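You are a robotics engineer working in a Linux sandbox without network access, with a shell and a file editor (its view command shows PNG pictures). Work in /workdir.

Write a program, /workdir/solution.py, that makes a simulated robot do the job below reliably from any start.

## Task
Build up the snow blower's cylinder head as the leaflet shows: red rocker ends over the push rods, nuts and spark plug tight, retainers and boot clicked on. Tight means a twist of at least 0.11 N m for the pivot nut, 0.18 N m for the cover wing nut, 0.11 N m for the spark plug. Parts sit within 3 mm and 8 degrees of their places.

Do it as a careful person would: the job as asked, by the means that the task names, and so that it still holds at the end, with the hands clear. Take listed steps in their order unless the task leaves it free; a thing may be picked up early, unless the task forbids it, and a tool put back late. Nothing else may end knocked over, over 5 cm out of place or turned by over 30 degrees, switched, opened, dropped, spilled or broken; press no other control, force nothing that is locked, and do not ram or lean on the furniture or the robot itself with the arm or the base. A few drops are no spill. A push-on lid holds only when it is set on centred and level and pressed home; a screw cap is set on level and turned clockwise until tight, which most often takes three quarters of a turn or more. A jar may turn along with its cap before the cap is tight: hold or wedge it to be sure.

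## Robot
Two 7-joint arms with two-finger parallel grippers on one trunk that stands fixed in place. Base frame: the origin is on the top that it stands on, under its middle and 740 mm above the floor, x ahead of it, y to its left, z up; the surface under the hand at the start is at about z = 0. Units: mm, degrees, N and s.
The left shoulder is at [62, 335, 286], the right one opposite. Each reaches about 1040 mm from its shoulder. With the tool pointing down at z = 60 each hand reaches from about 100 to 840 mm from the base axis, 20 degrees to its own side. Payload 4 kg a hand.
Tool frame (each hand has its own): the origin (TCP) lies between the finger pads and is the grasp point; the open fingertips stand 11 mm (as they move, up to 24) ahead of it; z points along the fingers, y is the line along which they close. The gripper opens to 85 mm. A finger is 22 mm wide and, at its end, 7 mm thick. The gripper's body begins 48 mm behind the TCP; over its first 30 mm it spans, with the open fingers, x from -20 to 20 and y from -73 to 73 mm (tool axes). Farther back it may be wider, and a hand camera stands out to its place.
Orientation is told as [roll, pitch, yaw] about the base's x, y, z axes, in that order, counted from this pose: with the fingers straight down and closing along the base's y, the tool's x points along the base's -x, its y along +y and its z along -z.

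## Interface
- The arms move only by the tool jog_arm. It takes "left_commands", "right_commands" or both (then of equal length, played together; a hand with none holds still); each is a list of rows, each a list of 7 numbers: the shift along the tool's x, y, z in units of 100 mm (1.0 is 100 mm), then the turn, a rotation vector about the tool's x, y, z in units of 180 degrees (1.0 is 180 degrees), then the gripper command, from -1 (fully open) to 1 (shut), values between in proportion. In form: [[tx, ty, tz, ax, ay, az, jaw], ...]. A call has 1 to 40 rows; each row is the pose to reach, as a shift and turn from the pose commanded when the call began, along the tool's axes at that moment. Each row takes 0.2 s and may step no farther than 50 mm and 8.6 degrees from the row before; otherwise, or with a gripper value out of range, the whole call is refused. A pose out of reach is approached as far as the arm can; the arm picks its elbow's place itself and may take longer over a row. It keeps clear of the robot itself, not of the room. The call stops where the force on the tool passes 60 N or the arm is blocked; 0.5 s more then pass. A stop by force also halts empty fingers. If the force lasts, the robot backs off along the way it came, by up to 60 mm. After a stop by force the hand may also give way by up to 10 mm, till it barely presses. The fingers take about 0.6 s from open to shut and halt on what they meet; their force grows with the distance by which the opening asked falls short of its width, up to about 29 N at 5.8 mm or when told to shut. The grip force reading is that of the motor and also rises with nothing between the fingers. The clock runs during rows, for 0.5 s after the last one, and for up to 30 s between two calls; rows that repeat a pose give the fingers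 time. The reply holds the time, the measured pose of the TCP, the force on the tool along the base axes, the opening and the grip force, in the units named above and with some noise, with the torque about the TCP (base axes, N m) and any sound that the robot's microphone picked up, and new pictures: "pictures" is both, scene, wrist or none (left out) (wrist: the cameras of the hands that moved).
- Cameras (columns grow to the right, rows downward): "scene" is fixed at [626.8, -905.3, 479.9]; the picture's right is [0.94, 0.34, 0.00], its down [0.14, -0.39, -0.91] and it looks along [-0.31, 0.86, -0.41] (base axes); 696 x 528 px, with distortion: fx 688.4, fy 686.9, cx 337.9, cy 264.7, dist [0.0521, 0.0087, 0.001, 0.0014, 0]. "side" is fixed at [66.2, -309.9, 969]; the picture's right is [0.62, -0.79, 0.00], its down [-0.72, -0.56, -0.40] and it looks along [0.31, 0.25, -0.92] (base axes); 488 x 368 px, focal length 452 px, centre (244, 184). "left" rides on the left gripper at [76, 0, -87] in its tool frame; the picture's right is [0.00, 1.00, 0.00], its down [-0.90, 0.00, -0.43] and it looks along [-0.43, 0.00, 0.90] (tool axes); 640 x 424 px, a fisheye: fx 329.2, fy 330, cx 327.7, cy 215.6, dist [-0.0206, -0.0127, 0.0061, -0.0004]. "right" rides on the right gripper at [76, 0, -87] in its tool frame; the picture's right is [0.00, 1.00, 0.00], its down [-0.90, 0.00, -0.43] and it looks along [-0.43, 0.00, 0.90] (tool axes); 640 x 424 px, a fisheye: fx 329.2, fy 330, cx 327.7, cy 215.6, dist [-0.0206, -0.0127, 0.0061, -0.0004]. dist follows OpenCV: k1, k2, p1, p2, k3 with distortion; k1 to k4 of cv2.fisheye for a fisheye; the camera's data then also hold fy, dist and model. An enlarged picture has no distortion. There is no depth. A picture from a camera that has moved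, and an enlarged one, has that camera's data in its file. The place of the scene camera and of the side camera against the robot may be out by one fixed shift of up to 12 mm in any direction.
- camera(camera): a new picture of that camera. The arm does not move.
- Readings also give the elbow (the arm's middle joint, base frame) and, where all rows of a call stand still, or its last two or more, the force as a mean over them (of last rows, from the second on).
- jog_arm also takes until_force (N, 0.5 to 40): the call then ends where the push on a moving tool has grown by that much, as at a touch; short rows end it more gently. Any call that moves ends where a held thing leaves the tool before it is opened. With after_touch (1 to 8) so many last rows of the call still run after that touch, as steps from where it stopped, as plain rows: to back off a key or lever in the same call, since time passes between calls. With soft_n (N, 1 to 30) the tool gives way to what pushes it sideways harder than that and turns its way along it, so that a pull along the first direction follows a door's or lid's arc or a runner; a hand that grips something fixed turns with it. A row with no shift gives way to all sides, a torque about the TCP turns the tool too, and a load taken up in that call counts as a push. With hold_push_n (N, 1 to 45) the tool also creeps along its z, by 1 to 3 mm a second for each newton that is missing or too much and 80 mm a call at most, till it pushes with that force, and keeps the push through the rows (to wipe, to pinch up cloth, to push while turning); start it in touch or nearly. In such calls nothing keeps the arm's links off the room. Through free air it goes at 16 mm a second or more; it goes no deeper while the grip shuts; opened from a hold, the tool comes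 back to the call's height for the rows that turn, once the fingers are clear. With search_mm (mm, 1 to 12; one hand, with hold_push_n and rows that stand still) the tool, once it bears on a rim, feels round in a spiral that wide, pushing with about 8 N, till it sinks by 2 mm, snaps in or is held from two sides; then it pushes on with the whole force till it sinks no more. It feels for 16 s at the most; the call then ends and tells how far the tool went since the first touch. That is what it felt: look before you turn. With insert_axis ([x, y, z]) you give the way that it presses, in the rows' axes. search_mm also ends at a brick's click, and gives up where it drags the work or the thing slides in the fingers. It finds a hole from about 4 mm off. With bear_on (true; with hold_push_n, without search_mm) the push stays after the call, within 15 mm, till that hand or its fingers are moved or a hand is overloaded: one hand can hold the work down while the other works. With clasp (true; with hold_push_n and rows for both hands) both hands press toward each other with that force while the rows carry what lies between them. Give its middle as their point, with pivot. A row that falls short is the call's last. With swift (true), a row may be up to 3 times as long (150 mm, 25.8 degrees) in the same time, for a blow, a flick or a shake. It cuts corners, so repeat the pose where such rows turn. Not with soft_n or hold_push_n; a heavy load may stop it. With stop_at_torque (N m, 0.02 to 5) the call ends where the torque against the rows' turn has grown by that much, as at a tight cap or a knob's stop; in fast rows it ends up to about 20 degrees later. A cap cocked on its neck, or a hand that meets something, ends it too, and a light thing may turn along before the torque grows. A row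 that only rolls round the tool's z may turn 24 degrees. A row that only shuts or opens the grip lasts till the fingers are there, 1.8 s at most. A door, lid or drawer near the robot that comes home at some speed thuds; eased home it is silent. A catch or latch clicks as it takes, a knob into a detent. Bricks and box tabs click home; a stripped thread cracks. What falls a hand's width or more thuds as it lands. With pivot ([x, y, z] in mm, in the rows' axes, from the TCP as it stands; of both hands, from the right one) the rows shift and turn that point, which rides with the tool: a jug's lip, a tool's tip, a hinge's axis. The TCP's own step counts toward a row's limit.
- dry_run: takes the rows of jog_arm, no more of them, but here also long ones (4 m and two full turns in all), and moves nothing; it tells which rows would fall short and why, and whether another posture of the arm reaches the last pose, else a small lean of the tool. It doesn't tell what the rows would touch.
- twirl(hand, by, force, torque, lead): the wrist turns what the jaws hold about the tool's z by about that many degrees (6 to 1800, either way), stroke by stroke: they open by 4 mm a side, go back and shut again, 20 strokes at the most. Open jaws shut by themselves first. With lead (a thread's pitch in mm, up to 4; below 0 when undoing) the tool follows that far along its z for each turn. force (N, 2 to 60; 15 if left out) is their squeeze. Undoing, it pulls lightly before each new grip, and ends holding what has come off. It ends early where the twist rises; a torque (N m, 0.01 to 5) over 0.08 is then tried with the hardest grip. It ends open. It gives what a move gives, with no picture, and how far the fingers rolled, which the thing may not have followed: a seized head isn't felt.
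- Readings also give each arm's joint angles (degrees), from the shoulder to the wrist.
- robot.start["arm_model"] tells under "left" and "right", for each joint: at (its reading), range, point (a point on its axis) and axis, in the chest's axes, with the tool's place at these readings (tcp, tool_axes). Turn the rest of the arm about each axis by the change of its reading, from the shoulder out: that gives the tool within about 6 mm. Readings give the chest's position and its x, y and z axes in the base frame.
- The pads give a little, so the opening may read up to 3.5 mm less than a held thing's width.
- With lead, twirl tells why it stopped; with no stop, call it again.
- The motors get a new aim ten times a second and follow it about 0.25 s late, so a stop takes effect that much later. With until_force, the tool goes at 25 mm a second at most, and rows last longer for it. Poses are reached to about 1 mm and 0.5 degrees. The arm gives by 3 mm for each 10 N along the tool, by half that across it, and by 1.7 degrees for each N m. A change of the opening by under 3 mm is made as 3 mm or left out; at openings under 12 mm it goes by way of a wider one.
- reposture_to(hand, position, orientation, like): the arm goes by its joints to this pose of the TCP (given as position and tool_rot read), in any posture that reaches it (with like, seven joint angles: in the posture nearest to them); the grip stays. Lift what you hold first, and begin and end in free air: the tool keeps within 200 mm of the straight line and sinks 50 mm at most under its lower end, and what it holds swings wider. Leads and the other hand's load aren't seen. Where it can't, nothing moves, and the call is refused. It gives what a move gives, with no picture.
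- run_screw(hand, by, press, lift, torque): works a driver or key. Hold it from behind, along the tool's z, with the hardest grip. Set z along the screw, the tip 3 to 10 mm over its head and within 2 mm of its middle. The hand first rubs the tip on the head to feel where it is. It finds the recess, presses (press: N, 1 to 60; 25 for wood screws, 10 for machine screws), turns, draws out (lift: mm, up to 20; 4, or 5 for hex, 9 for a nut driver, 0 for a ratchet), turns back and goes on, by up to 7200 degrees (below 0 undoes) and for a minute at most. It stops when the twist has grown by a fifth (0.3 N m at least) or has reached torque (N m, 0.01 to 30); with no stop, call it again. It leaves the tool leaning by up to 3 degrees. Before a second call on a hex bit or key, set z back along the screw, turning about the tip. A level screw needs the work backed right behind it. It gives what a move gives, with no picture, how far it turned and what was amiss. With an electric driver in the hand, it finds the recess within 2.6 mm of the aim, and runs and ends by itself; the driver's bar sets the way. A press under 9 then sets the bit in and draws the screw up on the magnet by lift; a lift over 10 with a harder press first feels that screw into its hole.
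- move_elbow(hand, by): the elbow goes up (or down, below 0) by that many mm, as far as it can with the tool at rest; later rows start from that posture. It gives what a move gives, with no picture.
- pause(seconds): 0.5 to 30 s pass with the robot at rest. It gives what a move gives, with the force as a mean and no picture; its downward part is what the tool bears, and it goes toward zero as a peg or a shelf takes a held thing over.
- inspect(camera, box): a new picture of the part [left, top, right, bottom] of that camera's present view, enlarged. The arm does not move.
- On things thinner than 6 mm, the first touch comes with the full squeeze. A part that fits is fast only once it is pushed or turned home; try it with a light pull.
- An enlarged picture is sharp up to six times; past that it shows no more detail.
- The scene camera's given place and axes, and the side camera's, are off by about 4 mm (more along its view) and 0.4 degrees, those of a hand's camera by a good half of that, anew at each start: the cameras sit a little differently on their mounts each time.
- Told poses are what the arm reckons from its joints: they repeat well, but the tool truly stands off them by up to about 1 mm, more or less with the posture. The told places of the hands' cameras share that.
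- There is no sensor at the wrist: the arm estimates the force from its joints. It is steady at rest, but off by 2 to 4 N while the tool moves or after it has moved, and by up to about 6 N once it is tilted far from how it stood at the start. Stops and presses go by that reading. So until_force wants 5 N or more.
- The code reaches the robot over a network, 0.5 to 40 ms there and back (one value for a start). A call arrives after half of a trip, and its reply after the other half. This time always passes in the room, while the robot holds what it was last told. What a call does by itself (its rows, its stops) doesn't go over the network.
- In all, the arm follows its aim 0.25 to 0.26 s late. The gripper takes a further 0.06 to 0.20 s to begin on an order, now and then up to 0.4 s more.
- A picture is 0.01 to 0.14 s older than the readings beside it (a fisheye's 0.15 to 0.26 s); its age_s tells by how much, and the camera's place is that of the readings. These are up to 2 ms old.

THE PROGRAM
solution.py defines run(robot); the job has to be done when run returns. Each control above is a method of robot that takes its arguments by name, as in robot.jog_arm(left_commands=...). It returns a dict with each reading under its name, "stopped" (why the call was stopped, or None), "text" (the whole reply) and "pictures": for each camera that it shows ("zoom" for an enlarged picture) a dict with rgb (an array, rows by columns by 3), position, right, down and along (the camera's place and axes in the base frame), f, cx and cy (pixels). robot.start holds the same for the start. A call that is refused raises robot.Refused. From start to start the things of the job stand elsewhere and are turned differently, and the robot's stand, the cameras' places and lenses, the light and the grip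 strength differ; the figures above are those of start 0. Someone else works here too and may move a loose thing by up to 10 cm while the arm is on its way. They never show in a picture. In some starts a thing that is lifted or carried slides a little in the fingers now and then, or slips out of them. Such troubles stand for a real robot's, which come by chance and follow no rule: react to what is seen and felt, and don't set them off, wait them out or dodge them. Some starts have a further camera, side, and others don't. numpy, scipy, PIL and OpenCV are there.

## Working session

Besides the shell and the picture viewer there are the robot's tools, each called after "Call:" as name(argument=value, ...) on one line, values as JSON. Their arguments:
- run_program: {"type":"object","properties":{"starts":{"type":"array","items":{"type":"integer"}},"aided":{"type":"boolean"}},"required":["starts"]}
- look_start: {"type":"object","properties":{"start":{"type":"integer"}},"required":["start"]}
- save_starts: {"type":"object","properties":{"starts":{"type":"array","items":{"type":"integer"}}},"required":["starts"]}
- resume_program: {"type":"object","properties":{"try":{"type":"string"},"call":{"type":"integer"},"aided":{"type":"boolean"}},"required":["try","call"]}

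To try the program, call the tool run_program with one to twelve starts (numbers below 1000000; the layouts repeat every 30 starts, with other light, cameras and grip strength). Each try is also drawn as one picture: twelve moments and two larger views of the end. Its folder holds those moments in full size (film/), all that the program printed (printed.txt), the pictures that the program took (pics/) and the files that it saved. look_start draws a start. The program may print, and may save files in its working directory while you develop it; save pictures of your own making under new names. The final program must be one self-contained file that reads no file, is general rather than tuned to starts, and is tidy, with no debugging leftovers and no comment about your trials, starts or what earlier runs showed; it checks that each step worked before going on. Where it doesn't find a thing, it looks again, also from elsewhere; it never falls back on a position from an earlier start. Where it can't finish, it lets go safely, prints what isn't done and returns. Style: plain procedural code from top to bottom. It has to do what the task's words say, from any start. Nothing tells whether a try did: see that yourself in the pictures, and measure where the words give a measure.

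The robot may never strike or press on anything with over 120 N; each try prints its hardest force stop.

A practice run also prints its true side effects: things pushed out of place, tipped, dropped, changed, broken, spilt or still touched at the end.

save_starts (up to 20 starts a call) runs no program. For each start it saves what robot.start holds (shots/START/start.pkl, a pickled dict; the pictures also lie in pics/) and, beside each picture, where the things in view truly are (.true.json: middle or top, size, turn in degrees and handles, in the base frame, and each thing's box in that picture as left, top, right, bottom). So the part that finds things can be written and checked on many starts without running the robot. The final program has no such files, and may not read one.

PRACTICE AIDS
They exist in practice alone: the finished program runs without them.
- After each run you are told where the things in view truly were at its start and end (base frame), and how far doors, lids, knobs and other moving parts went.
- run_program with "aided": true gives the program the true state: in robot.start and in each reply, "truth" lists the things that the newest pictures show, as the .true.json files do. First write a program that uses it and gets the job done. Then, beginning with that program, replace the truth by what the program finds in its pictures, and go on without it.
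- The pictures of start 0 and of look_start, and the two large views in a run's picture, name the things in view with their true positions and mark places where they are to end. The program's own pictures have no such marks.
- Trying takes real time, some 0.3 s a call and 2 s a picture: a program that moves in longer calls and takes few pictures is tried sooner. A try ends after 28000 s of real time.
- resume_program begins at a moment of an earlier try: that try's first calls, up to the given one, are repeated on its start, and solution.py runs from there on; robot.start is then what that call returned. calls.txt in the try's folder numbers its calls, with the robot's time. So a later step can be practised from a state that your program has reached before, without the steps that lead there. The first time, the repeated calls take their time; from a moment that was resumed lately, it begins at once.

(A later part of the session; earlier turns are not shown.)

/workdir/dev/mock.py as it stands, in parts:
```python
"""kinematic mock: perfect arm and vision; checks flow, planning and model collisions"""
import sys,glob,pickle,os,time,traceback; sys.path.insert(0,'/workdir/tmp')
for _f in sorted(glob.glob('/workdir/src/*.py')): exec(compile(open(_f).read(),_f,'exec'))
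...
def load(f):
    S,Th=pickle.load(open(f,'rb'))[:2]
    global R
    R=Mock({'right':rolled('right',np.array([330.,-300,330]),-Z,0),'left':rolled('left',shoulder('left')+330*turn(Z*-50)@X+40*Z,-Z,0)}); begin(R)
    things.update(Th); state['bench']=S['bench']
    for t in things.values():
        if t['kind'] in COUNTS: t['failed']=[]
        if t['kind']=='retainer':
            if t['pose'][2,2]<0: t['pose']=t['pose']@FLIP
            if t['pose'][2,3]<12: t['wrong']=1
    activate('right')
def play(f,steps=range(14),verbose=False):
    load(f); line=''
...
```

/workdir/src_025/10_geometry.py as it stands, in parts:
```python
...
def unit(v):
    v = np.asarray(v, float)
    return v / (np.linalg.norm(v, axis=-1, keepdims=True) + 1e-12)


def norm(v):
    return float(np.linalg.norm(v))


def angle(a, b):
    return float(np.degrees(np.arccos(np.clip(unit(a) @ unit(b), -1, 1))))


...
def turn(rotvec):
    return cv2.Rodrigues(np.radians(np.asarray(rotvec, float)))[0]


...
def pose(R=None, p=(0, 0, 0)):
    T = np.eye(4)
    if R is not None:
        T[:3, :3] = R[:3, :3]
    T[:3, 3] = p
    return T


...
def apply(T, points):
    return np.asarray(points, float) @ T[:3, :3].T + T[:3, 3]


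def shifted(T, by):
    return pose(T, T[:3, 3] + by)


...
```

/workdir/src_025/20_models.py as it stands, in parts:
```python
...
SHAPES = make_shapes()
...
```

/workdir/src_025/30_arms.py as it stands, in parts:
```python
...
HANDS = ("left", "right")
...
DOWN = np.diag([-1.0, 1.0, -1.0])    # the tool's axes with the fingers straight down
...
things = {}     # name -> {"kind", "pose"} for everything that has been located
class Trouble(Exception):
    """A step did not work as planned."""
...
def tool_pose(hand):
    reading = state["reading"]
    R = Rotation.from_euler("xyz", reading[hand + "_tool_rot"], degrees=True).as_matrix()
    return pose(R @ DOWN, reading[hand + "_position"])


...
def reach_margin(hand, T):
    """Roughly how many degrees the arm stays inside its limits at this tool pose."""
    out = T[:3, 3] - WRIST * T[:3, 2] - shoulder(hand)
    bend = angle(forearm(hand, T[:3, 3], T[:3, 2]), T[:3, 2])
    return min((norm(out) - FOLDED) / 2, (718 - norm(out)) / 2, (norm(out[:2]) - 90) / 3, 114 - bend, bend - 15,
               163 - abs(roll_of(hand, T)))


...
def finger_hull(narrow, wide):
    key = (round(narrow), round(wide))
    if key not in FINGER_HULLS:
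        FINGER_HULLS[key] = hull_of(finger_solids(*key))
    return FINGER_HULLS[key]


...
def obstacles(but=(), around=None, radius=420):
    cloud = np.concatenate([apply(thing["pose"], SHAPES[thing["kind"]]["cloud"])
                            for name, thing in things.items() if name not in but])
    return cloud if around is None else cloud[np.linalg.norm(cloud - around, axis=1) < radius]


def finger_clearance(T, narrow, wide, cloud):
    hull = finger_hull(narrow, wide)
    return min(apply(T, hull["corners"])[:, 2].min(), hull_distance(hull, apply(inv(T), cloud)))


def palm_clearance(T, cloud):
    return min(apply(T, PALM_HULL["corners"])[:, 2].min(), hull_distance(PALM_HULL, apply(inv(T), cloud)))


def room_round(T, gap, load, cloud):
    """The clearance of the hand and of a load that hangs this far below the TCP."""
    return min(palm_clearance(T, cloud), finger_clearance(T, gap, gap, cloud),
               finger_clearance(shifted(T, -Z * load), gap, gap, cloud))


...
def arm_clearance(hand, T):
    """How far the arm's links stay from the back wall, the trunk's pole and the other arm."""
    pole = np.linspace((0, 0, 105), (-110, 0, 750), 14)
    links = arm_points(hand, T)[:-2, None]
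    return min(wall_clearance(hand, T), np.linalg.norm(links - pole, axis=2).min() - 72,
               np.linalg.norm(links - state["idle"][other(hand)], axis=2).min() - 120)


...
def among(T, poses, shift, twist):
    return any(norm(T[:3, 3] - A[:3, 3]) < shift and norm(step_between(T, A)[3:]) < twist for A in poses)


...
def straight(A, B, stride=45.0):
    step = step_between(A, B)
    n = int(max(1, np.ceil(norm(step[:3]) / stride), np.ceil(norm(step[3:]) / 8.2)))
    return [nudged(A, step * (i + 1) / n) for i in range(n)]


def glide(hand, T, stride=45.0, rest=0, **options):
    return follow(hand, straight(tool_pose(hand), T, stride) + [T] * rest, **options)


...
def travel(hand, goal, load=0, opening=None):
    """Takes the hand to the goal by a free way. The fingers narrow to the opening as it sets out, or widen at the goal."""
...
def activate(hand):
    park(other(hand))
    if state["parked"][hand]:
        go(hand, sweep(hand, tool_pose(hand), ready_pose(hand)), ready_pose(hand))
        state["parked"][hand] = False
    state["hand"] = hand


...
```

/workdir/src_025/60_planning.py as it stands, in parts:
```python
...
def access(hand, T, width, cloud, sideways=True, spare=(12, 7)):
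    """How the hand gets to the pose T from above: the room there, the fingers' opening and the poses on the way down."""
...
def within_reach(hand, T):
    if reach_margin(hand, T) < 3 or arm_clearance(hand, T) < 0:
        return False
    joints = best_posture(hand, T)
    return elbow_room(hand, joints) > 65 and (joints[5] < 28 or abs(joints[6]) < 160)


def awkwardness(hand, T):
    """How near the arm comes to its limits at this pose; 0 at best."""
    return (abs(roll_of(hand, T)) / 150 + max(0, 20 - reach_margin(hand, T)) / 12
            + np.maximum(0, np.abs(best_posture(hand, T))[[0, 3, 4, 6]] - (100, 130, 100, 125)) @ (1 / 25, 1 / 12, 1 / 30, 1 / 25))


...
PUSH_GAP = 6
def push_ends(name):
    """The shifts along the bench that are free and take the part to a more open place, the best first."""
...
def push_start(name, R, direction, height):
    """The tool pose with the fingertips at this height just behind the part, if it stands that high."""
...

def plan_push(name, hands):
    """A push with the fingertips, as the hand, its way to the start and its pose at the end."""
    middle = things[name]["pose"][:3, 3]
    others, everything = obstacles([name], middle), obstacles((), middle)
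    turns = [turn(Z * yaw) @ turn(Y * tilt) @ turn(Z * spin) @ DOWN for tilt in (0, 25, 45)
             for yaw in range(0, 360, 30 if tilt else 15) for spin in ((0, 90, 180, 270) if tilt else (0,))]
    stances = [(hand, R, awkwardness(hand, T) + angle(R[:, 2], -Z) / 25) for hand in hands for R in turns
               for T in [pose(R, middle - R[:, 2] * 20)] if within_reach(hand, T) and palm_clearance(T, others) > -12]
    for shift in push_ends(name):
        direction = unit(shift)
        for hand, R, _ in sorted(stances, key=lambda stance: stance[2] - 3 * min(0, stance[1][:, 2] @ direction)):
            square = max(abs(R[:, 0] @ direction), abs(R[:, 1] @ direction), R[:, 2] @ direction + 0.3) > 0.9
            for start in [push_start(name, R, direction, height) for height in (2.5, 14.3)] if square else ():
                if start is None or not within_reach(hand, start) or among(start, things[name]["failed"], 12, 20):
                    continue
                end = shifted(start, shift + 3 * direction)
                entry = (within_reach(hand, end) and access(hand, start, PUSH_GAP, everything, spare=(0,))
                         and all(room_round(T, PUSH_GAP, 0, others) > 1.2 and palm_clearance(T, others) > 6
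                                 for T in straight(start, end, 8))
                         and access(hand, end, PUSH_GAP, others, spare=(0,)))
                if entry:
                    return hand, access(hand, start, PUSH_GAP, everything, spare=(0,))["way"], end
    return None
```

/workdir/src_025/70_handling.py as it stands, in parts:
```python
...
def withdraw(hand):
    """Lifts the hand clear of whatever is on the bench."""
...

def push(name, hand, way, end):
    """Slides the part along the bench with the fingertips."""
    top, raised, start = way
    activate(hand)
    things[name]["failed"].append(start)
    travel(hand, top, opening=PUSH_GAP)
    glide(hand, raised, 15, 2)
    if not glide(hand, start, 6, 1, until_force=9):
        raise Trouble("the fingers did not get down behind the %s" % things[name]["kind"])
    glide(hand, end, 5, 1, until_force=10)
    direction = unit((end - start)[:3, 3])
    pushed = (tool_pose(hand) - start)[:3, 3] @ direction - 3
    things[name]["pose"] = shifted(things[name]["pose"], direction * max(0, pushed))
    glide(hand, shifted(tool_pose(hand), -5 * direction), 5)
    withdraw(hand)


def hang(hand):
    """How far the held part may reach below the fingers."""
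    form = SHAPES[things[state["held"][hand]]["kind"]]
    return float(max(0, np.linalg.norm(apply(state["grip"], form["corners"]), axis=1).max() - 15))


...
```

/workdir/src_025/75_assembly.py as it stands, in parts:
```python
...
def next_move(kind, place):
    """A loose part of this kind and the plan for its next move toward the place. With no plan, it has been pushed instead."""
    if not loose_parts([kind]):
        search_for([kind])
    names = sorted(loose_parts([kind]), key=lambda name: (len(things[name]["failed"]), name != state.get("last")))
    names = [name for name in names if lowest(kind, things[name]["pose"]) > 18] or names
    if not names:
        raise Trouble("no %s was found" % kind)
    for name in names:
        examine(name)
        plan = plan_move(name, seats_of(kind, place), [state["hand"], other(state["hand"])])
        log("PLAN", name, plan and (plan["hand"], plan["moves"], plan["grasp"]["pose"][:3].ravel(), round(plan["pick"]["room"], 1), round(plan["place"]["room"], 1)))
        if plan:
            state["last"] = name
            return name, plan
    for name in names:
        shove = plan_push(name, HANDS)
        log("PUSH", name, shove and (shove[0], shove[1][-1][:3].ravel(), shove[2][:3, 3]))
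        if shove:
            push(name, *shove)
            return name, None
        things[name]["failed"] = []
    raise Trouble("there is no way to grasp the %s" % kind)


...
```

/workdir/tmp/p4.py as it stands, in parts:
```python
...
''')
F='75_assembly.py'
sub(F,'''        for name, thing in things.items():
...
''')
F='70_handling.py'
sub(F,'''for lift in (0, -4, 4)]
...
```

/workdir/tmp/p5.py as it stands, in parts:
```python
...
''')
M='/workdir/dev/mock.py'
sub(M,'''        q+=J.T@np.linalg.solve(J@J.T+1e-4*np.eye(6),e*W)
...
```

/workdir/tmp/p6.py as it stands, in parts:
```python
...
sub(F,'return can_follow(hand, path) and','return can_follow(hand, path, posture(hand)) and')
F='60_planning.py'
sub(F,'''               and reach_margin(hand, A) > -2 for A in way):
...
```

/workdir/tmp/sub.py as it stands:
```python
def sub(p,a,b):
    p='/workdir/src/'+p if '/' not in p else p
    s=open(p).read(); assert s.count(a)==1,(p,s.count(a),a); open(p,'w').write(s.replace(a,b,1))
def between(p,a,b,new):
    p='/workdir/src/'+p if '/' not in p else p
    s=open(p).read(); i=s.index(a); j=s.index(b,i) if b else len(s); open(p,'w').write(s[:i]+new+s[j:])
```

View /workdir/runs/026_start4/pics/000_scene.png

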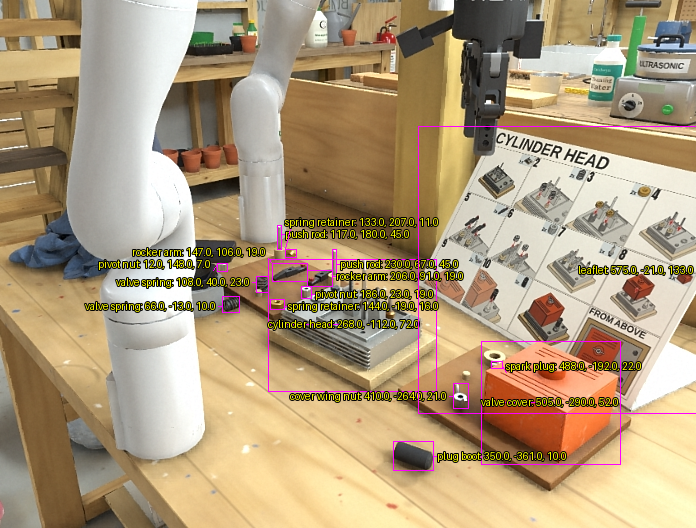

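View /workdir/runs/027_start13/pics/000_scene.png

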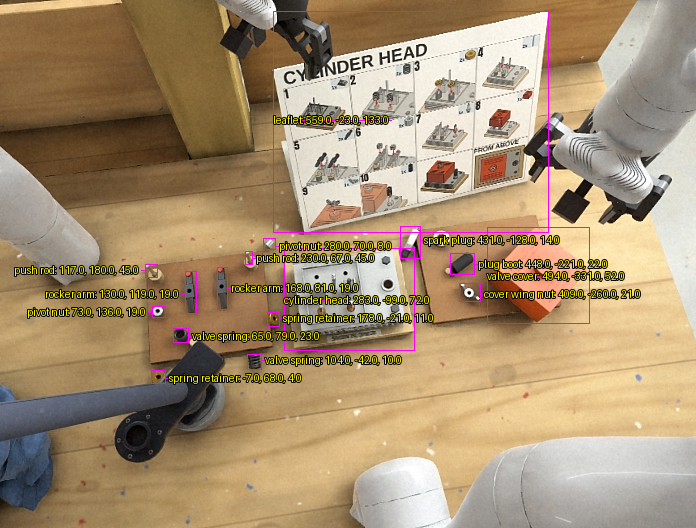

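```bash
cd /workdir; cat src/57_survey.py
```

```text
# --------------------------------------------------------------------------------------
# Locating the head, the boards and the leaflet
# --------------------------------------------------------------------------------------

BENCH_COLOUR, DECK_COLOUR = np.array([177.0, 150.0, 110.6]), np.array([155.0, 155.0, 155.0])


def colour_gain(views, grid, colour):
    """The factors that give the surface under this grid its known colour."""
    seen = np.concatenate([sampled(view["smooth"], view, grid).reshape(-1, 3) for view in views])
    return colour / np.median(seen[(seen.max(axis=1) < 245) & (seen.max(axis=1) > 5)], axis=0)


def find_rectangle(views, colour, size, grid, allowed, yaws=range(0, 180, 3)):
    """The pose on the grid at which a rectangle of this colour stands out best from what is round it."""
    masks = [unclaimed(view, [name for name in things if things[name]["kind"] not in ("trunk", "arm base")]) for view in views]
    seen = sum(sampled(mask, view, grid) for view, mask in zip(views, masks))
    picture = sum(sampled((2 * colour_maps(view)[colour] - 1) * mask, view, grid) for view, mask in zip(views, masks))
    picture /= np.maximum(seen, 1)
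    step = grid[0, 1, 0] - grid[0, 0, 0]
    offsets = level_grid((0, 0), step * int((norm(size) / 2 + 25) / step), step)
    best = (-np.inf, None)
    for yaw in yaws:
        beyond = (np.abs(offsets @ turn(Z * yaw))[..., :2] - np.array(size) / 2).max(axis=2)
        within, round_it = (beyond < 0) & (beyond > -35), (beyond > 0) & (beyond < 18)
        kernel = np.float32(within / within.sum() - round_it / round_it.sum())
        scores = np.where(allowed, cv2.filter2D(picture, -1, kernel, borderType=cv2.BORDER_CONSTANT), -np.inf)
        if scores.max() > best[0]:
            best = (scores.max(), upright(*grid.reshape(-1, 3)[scores.argmax(), :2], 0, yaw))
    return best[1]


def fit_level(kind, starts, views, covers=(), reaches=(14, 8, 4, 3)):
    """The best fit of a thing that stands on the bench, from these starting poses, as (edge match, pose)."""
    poses = [levelled(refine(SHAPES[kind], T, views, firmness_of((12, 12, 0.03, 0.01, 0.01, 6)), reaches, covers))
             for T in starts]
    return max([(edge_match(SHAPES[kind], T, views, covers), T) for T in poses], key=lambda fit: fit[0])


def head_guesses(views, colour, centre, radius):
    grid = level_grid(centre, radius + 130, 4, DECK)
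    T = find_rectangle(views, colour, (168, 118), grid, np.linalg.norm(grid[..., :2] - centre[:2], axis=2) < radius)
    return [T, T @ upright(0, 0, 0, 180)]


def find_head(views, centre, radius):
    return fit_level("head", head_guesses(views, "grey", centre, radius), views)


def find_furnishings(views):
    """Locates the head, the boards to its left and right and the leaflet behind them. Tells whether all were seen."""
    state["gain"] = {views[0]["hand"]: colour_gain(views, level_grid((330, -120), 230, 8), BENCH_COLOUR)}
    head_match, head = find_head(views, np.array([330.0, -170.0, 0]), 330)
    grid = level_grid(head[:3, 3], 540, 4, 12)
    away = grid - head[:3, 3]
    beside = (np.linalg.norm(away, axis=2) > 150) & (np.linalg.norm(away, axis=2) < 390)
    boards = [find_rectangle(views, "board", size, grid, beside & (side * away @ unit([-0.4, 1, 0]) > 110))
              for size, side in (((200, 170), 1), ((220, 170), -1))]
    row = np.degrees(np.arctan2(*(boards[1] - boards[0])[1::-1, 3]))
    matches = [head_match]
    for name, T in zip(WOODEN, boards):
        match, T = fit_level(name, [T @ upright(0, 0, 0, 90 * round(wrap(row - yaw_of(T)) / 90))], views,
                             [(SHAPES["head"]["solids"], head)])
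        things[name] = {"kind": name, "pose": T}
        matches.append(match)
    things["head"] = {"kind": "head", "pose": head}
    state["bench"] = bench = upright(*things["small board"]["pose"][:2, 3], 0, yaw_of(things["small board"]["pose"]))
    grid = level_grid(apply(bench, (380, 190, 0)), 400, 4)
    T = find_rectangle(views, "foreign", (430, 40), grid, np.abs(apply(inv(bench), grid)[..., :2] - (380, 175)).max(axis=2) < 70,
                       yaw_of(bench) + np.arange(-20, 21, 2))
    match, T = fit_level("leaflet", [T @ pose(None, (x, -20, 0)) for x in (-20, 0, 20)], views)
    things["leaflet"] = {"kind": "leaflet", "pose": T}
    log("furnishings", np.round(matches + [match], 2))
    return min(matches) > 0.2


def move_head(T):
    for thing in things.values():
        if "seat" in thing:
            thing["pose"] = T @ inv(things["head"]["pose"]) @ thing["pose"]
    things["head"]["pose"] = T


def on_head(T):
    return inv(things["head"]["pose"]) @ T


def fit_head(guesses, views, covers=()):
    """The best fit of the head near these guesses, as (edge match, pose). The parts on it hide some of it."""
    fitted_parts = [(SHAPES[thing["kind"]]["solids"], on_head(thing["pose"])) for thing in things.values() if "seat" in thing]
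    starts = [shifted(T, (x, y, 0)) for T in guesses for x in (0, -8, 8) for y in (0, -8, 8)]
    return max([fit_level("head", [T], views, [*covers, *[(solids, T @ P) for solids, P in fitted_parts]], (16, 12, 6, 3))
                for T in starts], key=lambda fit: fit[0])


def find_head_again(hand):
    """Looks for the head round where it stood: from several sides, or from where the hand is if that holds a part."""
    head = things["head"]["pose"]
    target = head[:3, 3] + 50 * Z
    views = [snap(hand, target, 220)] if state["held"][hand] else look_at(hand, target, 220, 400, 3, list(things))
    if views:
        match, T = fit_head([head, *head_guesses(views, "foreign", head[:3, 3], 130)], views)
        log("head again", round(match, 2), step_between(head, T), fit=("head", T, views, ()))
        if match > 0.25:
            move_head(T)
            state["lost"].pop("head", None)


def calibrate_on_head(hand):
    """Finds the colour cast and the mounting error of this hand's camera from views of the head."""
    activate(hand)
    state["gain"].setdefault(hand, state["gain"]["right"])
    for _ in range(3):
        middle = things["head"]["pose"][:3, 3]
        views = look_at(hand, middle + 60 * Z, 115, 280, 4, ["head"])
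        if not views:
            return
        before, state["gain"][hand] = state["gain"][hand], colour_gain(views, level_grid(middle, 45, 3, DECK), DECK_COLOUR)
        match, T = find_head(views, middle, 110)
        if match > 0.25 and norm(T[:3, 3] - middle) < 30:
            T = calibrate(hand, T, views)
            log("calibrated", hand, len(views), round(match, 2), state["mount"][hand], step_between(things["head"]["pose"], T), fit=("head", T, [aligned(view) for view in views], ()))
            return move_head(T)
        state["gain"][hand] = before
        find_head_again(hand)
    raise Trouble("the cylinder head was not found again from close by")


def survey_bench():
    """Finds the furnishings from high over the bench and sets up both hand cameras."""
    for x, aside, z in ((330, 0, 490), (280, 70, 520), (370, 120, 500)):
        lookout = pose(turn(Z * 215) @ turn(Y * -6) @ DOWN, (x, min(-250, tool_pose("left")[1, 3] - 300) - aside, z))
        follow("right", sweep("right", tool_pose("right"), lookout) + [lookout] * 2)
        if find_furnishings([snap("right", np.array([*p, 0.0]), 420) for p in ((230, 50), (380, -190), (500, -420))]):
            break
    else:
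        raise Trouble("the cylinder head and the parts boards were not found")
    park("right")
    behind = apply(inv(state["bench"]), tool_pose("left")[:3, 3])[1]
    glide("left", shifted(tool_pose("left"), -state["bench"][:3, 1] * max(0, behind - 120)))
    for hand in HANDS:
        calibrate_on_head(hand)


# --------------------------------------------------------------------------------------
# Keeping track of the loose parts
# --------------------------------------------------------------------------------------

COUNTS = {"spring": 2, "retainer": 2, "rod": 2, "rocker": 2, "nut": 2, "plug": 1, "cover": 1, "wing nut": 1, "boot": 1}
SURE = 0.58     # from this sureness on, a fit is taken to be a part


def loose_parts(kinds=tuple(COUNTS)):
    return [name for name, thing in things.items() if thing["kind"] in kinds and "seat" not in thing]


def seated_at(place):
    return next((name for name, thing in things.items() if "seat" in thing and norm(thing["seat"] - place) < 0.1), None)


def missing_kinds():
    kinds = [thing["kind"] for thing in things.values()]
    return [kind for kind in COUNTS if kinds.count(kind) < COUNTS[kind]]


def is_plausible(kind, T):
    """Whether the part could lie there: not in another part or the leaflet, nor where close looks have twice denied it."""
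    x, y, _ = apply(inv(things["leaflet"]["pose"]), T[:3, 3])
    return ((abs(x) > 216 or y < -3) and all(norm(things[name]["pose"][:3, 3] - T[:3, 3]) > 9 for name in loose_parts())
            and sum(denied == kind and norm(place - T[:3, 3]) < 30 for denied, place in state["mistaken"]) < 2)


def add_part(kind, T):
    """Notes a part that was missing. Tells whether it did."""
    if kind not in missing_kinds() or not is_plausible(kind, T):
        return False
    name = next(name for name in (kind + " 1", kind + " 2") if name not in things)
    things[name] = {"kind": kind, "pose": T @ FLIP if kind == "retainer" and T[2, 2] < 0 else T, "failed": []}
    if kind not in missing_kinds():
        state["lost"].pop(kind, None)
    log("found", name, T[:3, 3], T[:3, 2])
    return True


def forget(name, last_seen):
    log("forget", name, last_seen)
    state["lost"][things.pop(name)["kind"]] = last_seen * (1, 1, 0)


def forget_vanished(views):
    for name in loose_parts():
        kind, T = things[name]["kind"], things[name]["pose"]
        clear, masks = showing(T[:3, 3], views, [unclaimed(view, [name]) for view in views], 0.99)
        if clear and kind != "rod" and fitted(kind, T, clear, masks, bulky([name]))[0] < 0.42:
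            forget(name, T[:3, 3])


def note_rods_in_holders(views):
    for x in (-80, 80) if "rod" in missing_kinds() else ():
        T = things["small board"]["pose"] @ pose(None, (x, 60, 45))
        covers = bulky() + [(SHAPES["small board"]["solids"], things["small board"]["pose"])]
        T = refine(SHAPES["rod"], T, views, firmness_of((1.5, 1.5, 0.4, 1, 1, 1)), (5, 3), covers)
        log("rod in holder", round(edge_match(SHAPES["rod"], T, views, covers), 2))
        if edge_match(SHAPES["rod"], T, views, covers) > 0.5:
            add_part("rod", T)


def note_parts(views, centre, radius):
    """Brings what is known about the loose parts round the centre up to date."""
    forget_vanished(views)
    note_rods_in_holders(views)
    masks = [unclaimed(view) for view in views]
    for middle, extent in find_sites(views, masks, centre, radius + 40, "orange", (45,)) if "cover" in missing_kinds() else ():
        for sureness, kind, T in identify((middle + 30 * Z, extent), ["cover"], views, masks):
            if sureness > SURE - 0.08:
                add_part(kind, T)
    tried = []
    while True:
        masks = [unclaimed(view) for view in views]
        fits = []
        for site in find_sites(views, masks, centre, radius):
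            if site[1] < 70 and not any(norm(site[0] - middle) < 2.5 and abs(site[1] - extent) < 2.5 for middle, extent in tried):
                kinds = [kind for kind in missing_kinds() if kind != "cover"]
                found = [(sureness + 0.25 * min(1, SHAPES[kind]["radius"] / site[1]), kind, T)
                         for sureness, kind, T in identify(site, kinds, views, masks, tries=2)
                         if sureness > SURE and is_plausible(kind, T)]
                log("site", site[0][:2], site[1], [(round(fit[0], 2), fit[1]) for fit in found])
                if found:
                    fits.append(max(found, key=lambda fit: fit[0]))
                else:
                    tried.append(site)
        if not [add_part(kind, T) for _, kind, T in sorted(fits, key=lambda fit: -fit[0])].count(True):
            return


def search_round(hand, centre, radius, count=2):
    """Looks for parts round the centre, from other sides than before."""
    earlier = state.setdefault("searched from", {}).setdefault((*np.round(centre[:2] / 60), radius), [])
    views = look_at(hand, centre + 10 * Z, radius + 25, 150 + 1.5 * radius, count, loose_parts(["cover"]), earlier)
    earlier += [eye_of(view) for view in views]
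    for board in WOODEN:
        if views and norm(things[board]["pose"][:3, 3] - centre) < 120:
            match, T = fit_level(board, [things[board]["pose"]], views, bulky())
            log("board", round(match, 2), step_between(things[board]["pose"], T), fit=(board, T, views, bulky()))
            if match > 0.3:
                things[board]["pose"] = T
    if views:
        note_parts(views, centre, radius)


def direction_bins(across):
    return np.round(np.arctan2(across[:, 1], across[:, 0]) / np.pi * 8).astype(int) % 8


def stray_edges(view, known):
    """For eight directions, how near each pixel lies to such an edge that the known (shape, pose) pairs don't account for."""
    dx, dy = [cv2.Sobel(np.log(view["smooth"] + 20), -1, *order, scale=0.25) for order in ((1, 0), (0, 1))]
    slopes = [np.linalg.norm(dx * np.cos(a) + dy * np.sin(a), axis=2) for a in np.arange(8) * np.pi / 8]
    slopes = np.float32([np.maximum(0, slopes[i] - 1.5 * slopes[i - 4]) for i in range(8)])
    maps = slopes ** 2 / (slopes ** 2 + 0.12 ** 2)
    for form, T in known:
        edges = edge_evidence(form, T, view, 1, [(other_form["solids"], P) for other_form, P in known if P is not T])
        for (u, v), i in zip(pixels(view, edges["points"]).round().astype(int).tolist(), direction_bins(edges["across"])):
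            for j in (i - 1, i, i - 7):
                cv2.circle(maps[j], (u, v), 5, 0, -1)
    maps = np.array([cv2.GaussianBlur(cv2.dilate(layer, np.ones((7, 7), np.uint8)), (0, 0), 2) for layer in maps])
    return maps - 0.7 * np.array([cv2.blur(layer, (41, 41)) for layer in maps])


def resting_places(kind, R, cloud):
    """Where on the deck's cloud of points a part that is turned by R (in the head's axes) comes to rest, in steps of 3 mm."""
    tops = np.zeros((101, 101))
    np.maximum.at(tops, tuple(np.round(cloud[:, :2] / 3).astype(int).T + 50), cloud[:, 2])
    points = SHAPES[kind]["cloud"] @ R.T
    points = points[np.argsort(points[:, 2])]
    cells, lowest_in_cell = np.unique(np.round(0.8 * points[:, :2] / 3).astype(int), axis=0, return_index=True)
    heights = np.max([tops[22 + i:79 + i, 31 + j:70 + j] - z for (i, j), z in zip(cells, points[lowest_in_cell, 2])], axis=0)
    return np.dstack([*np.mgrid[-84:85:3, -57:58:3], heights]).reshape(-1, 3)


def poses_on_head(kind, views, known):
    """The poses on the head at which a part's outline meets the most stray edges, the best first."""
    head, form = things["head"]["pose"], SHAPES[kind]
    cloud = np.concatenate([apply(on_head(T), other_form["cloud"]) for other_form, T in known])
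    maps, found = [stray_edges(view, known) for view in views], []
    for R in attitudes(kind):
        places, T = apply(head, resting_places(kind, R, cloud)), head @ pose(R, DECK * Z)
        scores = np.zeros(len(places))
        for view, layers in zip(views, maps):
            edges = edge_evidence(form, T, view, 1)
            some = slice(None, None, len(edges["points"]) // 40 + 1)
            u, v = np.clip(pixels(view, places[:, None] + edges["points"][some] - T[:3, 3]).round().astype(int),
                           0, np.array(layers.shape[:0:-1]) - 1).transpose(2, 0, 1)
            scores += layers[direction_bins(edges["across"][some]), v, u].mean(axis=1)
        found.append((scores.max(), pose(T, places[scores.argmax()])))
    return [T for _, T in sorted(found, key=lambda entry: -entry[0])]


def fit_among(kind, T, views, covers):
    """The pose refined on the edges, and the share of its whole outline, hidden or not, that the views confirm."""
    match, T = close_fit(kind, [T], views, firmness_of((3, 3, 3, 10, 10, 10)), covers)
    shown, whole = [sum(len(outline(SHAPES[kind], T, view, hiding)) for view in views) for hiding in (covers, ())]
    return match * shown / (whole + 1), T


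def note_parts_on_head(views, kinds):
    """Notes missing parts that have dropped on the head, where colours tell too little."""
    known = [(SHAPES[thing["kind"]], thing["pose"]) for name, thing in things.items() if name == "head" or "seat" in thing]
    covers = [(form["solids"], T) for form, T in known]
    found = []
    for kind in set(kinds) & set(missing_kinds()) - {"cover"}:
        seats = [things["head"]["pose"] @ pose(None, place) for step, place in STEPS if step == kind and not seated_at(place)]
        fits = [fit_among(kind, T, views, covers) for T in poses_on_head(kind, views, known)[:16] + seats]
        fits += [fit_among(kind, T, views, covers) for T in look_alikes(kind, max(fits, key=lambda fit: fit[0])[1])]
        found += [(match, kind, T) for match, T in fits if match > 0.4]
        log("on head", kind, np.round([fit[0] for fit in fits], 2), fit=(kind, max(fits, key=lambda fit: fit[0])[1], views, covers))
    any(add_part(kind, T) for _, kind, T in sorted(found, key=lambda fit: -fit[0]))


def search_head(kinds):
    middle = things["head"]["pose"][:3, 3]
    activate(hand_for(middle))
    views = look_at(state["hand"], middle + 60 * Z, 115, 280, 3, list(things), state.get("head seen from", ()))
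    state["head seen from"] = [eye_of(view) for view in views[:1]]
    if views:
        match, T = fit_head([things["head"]["pose"]], views)
        if match > 0.25:
            move_head(T)
            note_parts_on_head(views, kinds)


def hand_for(point):
    """The hand that has the best view of the point, the one at work if it will do."""
    def sides(hand):
        return sum(reach_margin(hand, rolled(hand, point + 110 * Z + 45 * turn(Z * yaw) @ X, -Z, 0)) > 6
                   for yaw in range(0, 360, 45))

    hand = state["hand"]
    return hand if sides(hand) >= min(6, sides(other(hand))) else other(hand)


def search_for(kinds):
    """Looks over the bench, ever wider and with both hands, until no part of these kinds is missing."""
    zones = [(things[name]["pose"][:3, 3], 190) for name in (*WOODEN, "head")]
    outskirts = [(apply(state["bench"], (x, y, 0)), 190) for x, y in ((240, -200), (520, -170), (0, -200), (650, 30),
                                                                      (-170, 30), (40, 170))]
    clues = [(state["lost"][kind], 130) for kind in kinds if kind in state["lost"]]
    for hand, places in (("right", clues + zones), ("right", clues + zones[:2]), ("left", clues + zones[::2]),
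                         ("right", outskirts + zones)):
        for centre, radius in places:
            if set(kinds) & set(missing_kinds()):
                activate(hand_for(centre) if radius < 190 else hand)
                search_round(state["hand"], centre, radius)
        if not set(kinds) & set(missing_kinds()):
            return
        if clues or len(places) > 3:
            search_head(kinds)
    state["mistaken"] = []
```

```bash
cd /workdir; export OMP_NUM_THREADS=1; cat > tmp/e30.py <<'E'
import sys; sys.path.insert(0,'/workdir/tmp')
from sub import *
between('60_planning.py','def plan_push(name, hands):',None,'''def drag_start(name, R):
    """The tool pose with the fingertips resting on top of the part."""
    points = apply(things[name]["pose"], SHAPES[things[name]["kind"]]["cloud"])
    corners = finger_hull(PUSH_GAP, PUSH_GAP)["corners"] @ R.T
    nose = corners[corners[:, 2] < corners[:, 2].min() + 1].mean(axis=0)
    return pose(R, points[points[:, 2] > points[:, 2].max() - 1].mean(axis=0) - nose)


def plan_push(name, on_top):
    """A push with the fingertips behind the part or on top of it, as the hand, its way to the start and its pose at the end."""
    middle = things[name]["pose"][:3, 3]
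    others = obstacles([name], middle)
    cloud = others if on_top else obstacles((), middle)
    turns = [turn(Z * yaw) @ turn(Y * tilt) @ turn(Z * spin) @ DOWN for tilt in (0, 25, 45)
             for yaw in range(0, 360, 15 if on_top or not tilt else 30)
             for spin in (range(0, 360, 45 if on_top else 90) if tilt else (0,))]
    stances = [(hand, R, awkwardness(hand, T) + angle(R[:, 2], -Z) / 25) for hand in HANDS for R in turns
               for T in [drag_start(name, R) if on_top else pose(R, middle - R[:, 2] * 20)]
               if within_reach(hand, T) and (room_round(T, PUSH_GAP, 0, others) > 1.2 if on_top else palm_clearance(T, others) > -12)]
    for shift in push_ends(name):
        direction = unit(shift)
        for hand, R, _ in sorted(stances, key=lambda stance: stance[2] - 3 * min(0, stance[1][:, 2] @ direction)):
            square = max(abs(R[:, 0] @ direction), abs(R[:, 1] @ direction), R[:, 2] @ direction + 0.3) > 0.9
            starts = [drag_start(name, R)] if on_top else [push_start(name, R, direction, z) for z in (2.5, 14.3) if square]
            for start in starts:
                if start is None or not within_reach(hand, start) or among(start, things[name]["failed"], 12, 20):
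                    continue
                end = shifted(start, shift + 3 * direction)
                entry = (within_reach(hand, end)
                         and all(room_round(T, PUSH_GAP, 0, others) > 1.2 and palm_clearance(T, others) > 6
                                 for T in straight(start, end, 8))
                         and access(hand, end, PUSH_GAP, others, spare=(0,)) and access(hand, start, PUSH_GAP, cloud, spare=(0,)))
                if entry:
                    return hand, entry["way"], end, on_top
    return None
''')
sub('75_assembly.py','shove = plan_push(name, HANDS)','shove = plan_push(name, False) or plan_push(name, True)')
sub('75_assembly.py','shove[2][:3, 3]))','shove[2][:3, 3], shove[3]))')
between('70_handling.py','def push(name, hand, way, end):','def hang(hand)','''def push(name, hand, way, end, on_top):
    """Slides the part along the bench with the fingertips, which stand behind it or bear on top of it."""
    top, raised, start = way
    activate(hand)
    things[name]["failed"].append(start)
    travel(hand, top, opening=PUSH_GAP)
    glide(hand, raised, 15, 2)
    if on_top:
        glide(hand, shifted(start, -Z * 3), 2.5, 1, until_force=6)
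        glide(hand, shifted(tool_pose(hand), -Z * 1.5), rest=1)
        glide(hand, shifted(tool_pose(hand), (end - start)[:3, 3]), 4, 1, until_force=20)
    elif glide(hand, start, 6, 1, until_force=9):
        glide(hand, end, 5, 1, until_force=10)
    else:
        raise Trouble("the fingers did not get down behind the %s" % things[name]["kind"])
    direction = unit((end - start)[:3, 3])
    pushed = (tool_pose(hand) - start)[:3, 3] @ direction - 3
    things[name]["pose"] = shifted(things[name]["pose"], direction * max(0, pushed))
    glide(hand, shifted(tool_pose(hand), 8 * Z if on_top else -5 * direction), 5)
    withdraw(hand)


''')
sub('/workdir/dev/mock.py',"    activate('right')\n","    activate('left'); activate('right')\n")
E
python3 tmp/e30.py; cd dev; (timeout 500 python3 ../tmp/t.py 4 1 40 > ../tmp/a.txt 2>&1 &  timeout 500 python3 ../tmp/t.py 13 3 40 > ../tmp/b.txt 2>&1; wait); cut -c1-250 ../tmp/a.txt ../tmp/b.txt
```

```text
there is no way to grasp the spring 142.43888688087463
reposture right [ 12.  23. -48. 122. -16.  49.  82.] [ 50.  16.   0. 123. -34.  57. 103.]
examine spring 2 0.8 (array([ 66.73, -12.76,  10.03]), array([ 0.71,  0.7 , -0.  ]))
PLAN spring 2 None
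PUSH spring 2 None
TROUBLE there is no way to grasp the spring
examine spring 2 0.8 (array([ 66.73, -12.76,  10.03]), array([ 0.71,  0.7 , -0.  ]))
PLAN spring 2 None
PUSH spring 2 None
TROUBLE there is no way to grasp the spring
examine spring 2 0.8 (array([ 66.73, -12.76,  10.03]), array([ 0.71,  0.7 , -0.  ]))
PLAN spring 2 None
PUSH spring 2 None
TROUBLE there is no way to grasp the spring
examine spring 2 0.8 (array([ 66.73, -12.76,  10.03]), array([ 0.71,  0.7 , -0.  ]))
PLAN spring 2 None
PUSH spring 2 None
TROUBLE there is no way to grasp the spring
examine spring 2 0.8 (array([ 66.73, -12.76,  10.03]), array([ 0.71,  0.7 , -0.  ]))
PLAN spring 2 None
PUSH spring 2 None
TROUBLE there is no way to grasp the spring
examine spring 2 0.8 (array([ 66.73, -12.76,  10.03]), array([ 0.71,  0.7 , -0.  ]))
PLAN spring 2 None
PUSH spring 2 None
TROUBLE there is no way to grasp the spring
examine spring 2 0.8 (array([ 66.73, -12.76,  10.03]), array([ 0.71,  0.7 , -0.  ]))
PLAN spring 2 None
PUSH spring 2 None
TROUBLE there is no way to grasp the spring
examine spring 2 0.8 (array([ 66.73, -12.76,  10.03]), array([ 0.71,  0.7 , -0.  ]))
PLAN spring 2 None
PUSH spring 2 None
TROUBLE there is no way to grasp the spring
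there is no way to grasp the retainer 158.80261492729187
reposture right [ 53.  36. -38.  91.   3.  77. 112.] [ 76.  30.   0.  92. -15.  79. 131.]
reposture right [ 30. -17.  34.  79.  35.  82. -18.] [-28. -12.   0.  78.  12.  74.  -0.]
examine retainer 2 0.8 (array([-7.32, 68.12,  4.49]), array([ 0., -0.,  1.]))
PLAN retainer 2 None
PUSH retainer 2 None
TROUBLE there is no way to grasp the retainer
reposture right [ 31.  23. -48. 106.   5.  74.  87.] [ 67.  16.   0. 108.  -9.  75. 105.]
examine retainer 2 0.8 (array([-7.32, 68.12,  4.49]), array([ 0., -0.,  1.]))
PLAN retainer 2 None
PUSH retainer 2 None
TROUBLE there is no way to grasp the retainer
reposture right [ 20. -19.  25.  77.  40.  72. -18.] [-30. -15.   0.  77.  14.  63.  -0.]
examine retainer 2 0.8 (array([-7.32, 68.12,  4.49]), array([ 0., -0.,  1.]))
PLAN retainer 2 None
PUSH retainer 2 None
TROUBLE there is no way to grasp the retainer
reposture right [ 30.  24. -49. 106.   5.  74.  87.] [ 67.  16.   0. 108.  -9.  75. 105.]
examine retainer 2 0.8 (array([-7.32, 68.12,  4.49]), array([ 0., -0.,  1.]))
PLAN retainer 2 None
PUSH retainer 2 None
TROUBLE there is no way to grasp the retainer
reposture right [ 20. -19.  25.  77.  40.  72. -18.] [-30. -15.   0.  77.  14.  63.  -0.]
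examine retainer 2 0.8 (array([-7.32, 68.12,  4.49]), array([ 0., -0.,  1.]))
PLAN retainer 2 None
PUSH retainer 2 None
TROUBLE there is no way to grasp the retainer
reposture right [ 30.  24. -49. 106.   5.  74.  87.] [ 67.  16.   0. 108.  -9.  75. 105.]
examine retainer 2 0.8 (array([-7.32, 68.12,  4.49]), array([ 0., -0.,  1.]))
PLAN retainer 2 None
PUSH retainer 2 None
TROUBLE there is no way to grasp the retainer
reposture right [ 20. -19.  25.  77.  40.  72. -18.] [-30. -15.   0.  77.  14.  63.  -0.]
examine retainer 2 0.8 (array([-7.32, 68.12,  4.49]), array([ 0., -0.,  1.]))
PLAN retainer 2 None
PUSH retainer 2 None
TROUBLE there is no way to grasp the retainer
reposture right [ 30.  24. -49. 106.   5.  74.  87.] [ 67.  16.   0. 108.  -9.  75. 105.]
examine retainer 2 0.8 (array([-7.32, 68.12,  4.49]), array([ 0., -0.,  1.]))
PLAN retainer 2 None
PUSH retainer 2 None
```

```bash
cd /workdir; export OMP_NUM_THREADS=1; cat > tmp/wp2.py <<'E'
import sys; sys.path.insert(0,'/workdir/dev')
from mock import *
import collections, mock
w,name=sys.argv[1:3]; load('worlds/'+w); mock.PUSH_GAP=G=int(sys.argv[3])
middle = things[name]["pose"][:3, 3]
others = obstacles([name], middle)
turns = [((yaw,tilt,spin),turn(Z * yaw) @ turn(Y * tilt) @ turn(Z * spin) @ DOWN) for tilt in (0, 25, 35,45,55)
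         for yaw in range(0, 360, 15) for spin in (range(0,360,45) if tilt else (0,))]
ends=push_ends(name); print('ends',[(round(np.degrees(np.arctan2(s[1],s[0]))),round(norm(s))) for s in ends])
for hand in HANDS:
    activate(hand); c=collections.Counter(); ok=[]
    for k,R in turns:
        T=drag_start(name,R)
        r='reach' if reach_margin(hand,T)<3 else 'arm' if arm_clearance(hand,T)<0 else 'elbow' if not within_reach(hand,T) else 'palm' if palm_clearance(T,others)<6 else 'finger' if finger_clearance(T,G,G,others)<1.2 else 'way' if not access(hand,T,G,others,spare=(0,)) else 'ok'
        c[r]+=1
        if r=='ok':
            why=''
            for s in ends:
                e=shifted(T,s+3*unit(s))
                why+='r' if not within_reach(hand,e) else 'c' if not all(room_round(A,G,0,others)>1.2 and palm_clearance(A,others)>6 for A in straight(T,e,8)) else 'a' if not access(hand,e,G,others,spare=(0,)) else '*'
            ok.append((k,why))
    print(hand,dict(c),ok[:14])
E
cd dev; (python3 ../tmp/wp2.py 4 'spring 2' 6; python3 ../tmp/wp2.py 4 'spring 2' 0) > ../tmp/a.txt 2>&1 & (python3 ../tmp/wp2.py 13 'retainer 2' 6;python3 ../tmp/wp2.py 13 'retainer 2' 0) > ../tmp/b.txt 2>&1; wait; cat ../tmp/a.txt ../tmp/b.txt
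```

```text
ends [(-75, 70), (-90, 70), (-60, 70), (-60, 60), (-90, 60), (-75, 60), (-105, 70), (-45, 70), (-105, 60), (-60, 50), (-45, 60), (-90, 50), (-75, 50), (-45, 50), (-120, 70), (-105, 50), (-45, 40), (-60, 40), (-120, 60), (-90, 40), (-75, 40), (-30, 40), (-30, 50), (-30, 60), (-30, 70), (-105, 40), (-30, 30), (-120, 50), (-15, 30), (-45, 30), (0, 20), (-15, 20), (-60, 30), (-120, 40), (15, 20), (-90, 30), (-75, 30), (-30, 20), (-105, 30), (-45, 20), (-120, 30), (-60, 20)]
left {'palm': 245, 'reach': 259, 'arm': 207, 'finger': 58, 'elbow': 21, 'way': 1, 'ok': 1} [((330, 55, 45), 'cccccccccccccccccccccccccccccccccccccccccc')]
right {'palm': 265, 'reach': 286, 'arm': 173, 'finger': 52, 'elbow': 15, 'way': 1} []
ends [(-75, 70), (-90, 70), (-60, 70), (-60, 60), (-90, 60), (-75, 60), (-105, 70), (-45, 70), (-105, 60), (-60, 50), (-45, 60), (-90, 50), (-75, 50), (-45, 50), (-120, 70), (-105, 50), (-45, 40), (-60, 40), (-120, 60), (-90, 40), (-75, 40), (-30, 40), (-30, 50), (-30, 60), (-30, 70), (-105, 40), (-30, 30), (-120, 50), (-15, 30), (-45, 30), (0, 20), (-15, 20), (-60, 30), (-120, 40), (15, 20), (-90, 30), (-75, 30), (-30, 20), (-105, 30), (-45, 20), (-120, 30), (-60, 20)]
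left {'palm': 250, 'reach': 260, 'arm': 209, 'finger': 47, 'elbow': 20, 'way': 6} []
right {'palm': 283, 'reach': 284, 'arm': 165, 'finger': 39, 'elbow': 15, 'way': 6} []
ends [(120, 70), (135, 70), (105, 70), (150, 70), (120, 60), (135, 60), (165, 70), (90, 70), (105, 60), (150, 60), (165, 60), (135, 50), (120, 50), (165, 50), (90, 60), (150, 50), (105, 50), (150, 40), (165, 40), (135, 40), (120, 40), (180, 60), (180, 70), (90, 50), (150, 30), (180, 50), (105, 40), (165, 30), (135, 30), (150, 20), (180, 40), (90, 40), (135, 20), (120, 30), (165, 20), (180, 30), (105, 30), (120, 20), (-165, 50), (180, 20), (105, 20), (90, 30), (-165, 60), (-165, 40)]
left {'arm': 175, 'reach': 324, 'palm': 234, 'finger': 33, 'elbow': 20, 'way': 6} []
right {'arm': 278, 'reach': 199, 'palm': 218, 'finger': 79, 'elbow': 14, 'way': 4} []
ends [(120, 70), (135, 70), (105, 70), (150, 70), (120, 60), (135, 60), (165, 70), (90, 70), (105, 60), (150, 60), (165, 60), (135, 50), (120, 50), (165, 50), (90, 60), (150, 50), (105, 50), (150, 40), (165, 40), (135, 40), (120, 40), (180, 60), (180, 70), (90, 50), (150, 30), (180, 50), (105, 40), (165, 30), (135, 30), (150, 20), (180, 40), (90, 40), (135, 20), (120, 30), (165, 20), (180, 30), (105, 30), (120, 20), (-165, 50), (180, 20), (105, 20), (90, 30), (-165, 60), (-165, 40)]
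left {'arm': 175, 'reach': 322, 'palm': 237, 'finger': 30, 'elbow': 20, 'way': 4, 'ok': 4} [((135, 55, 135), '*******c******c********c*******c******c***cc'), ((135, 55, 180), '*******c******c********c*******c*********c**'), ((135, 55, 315), '*******c******c********c*******c******c***cc'), ((150, 55, 180), '**************************************c***cc')]
right {'arm': 278, 'reach': 196, 'palm': 222, 'finger': 77, 'elbow': 14, 'way': 3, 'ok': 2} [((150, 55, 0), 'aaraaaaraa****r******rrr*r************r***rr'), ((150, 55, 180), 'aaraaaaraa****r********r**************c***cc')]
```

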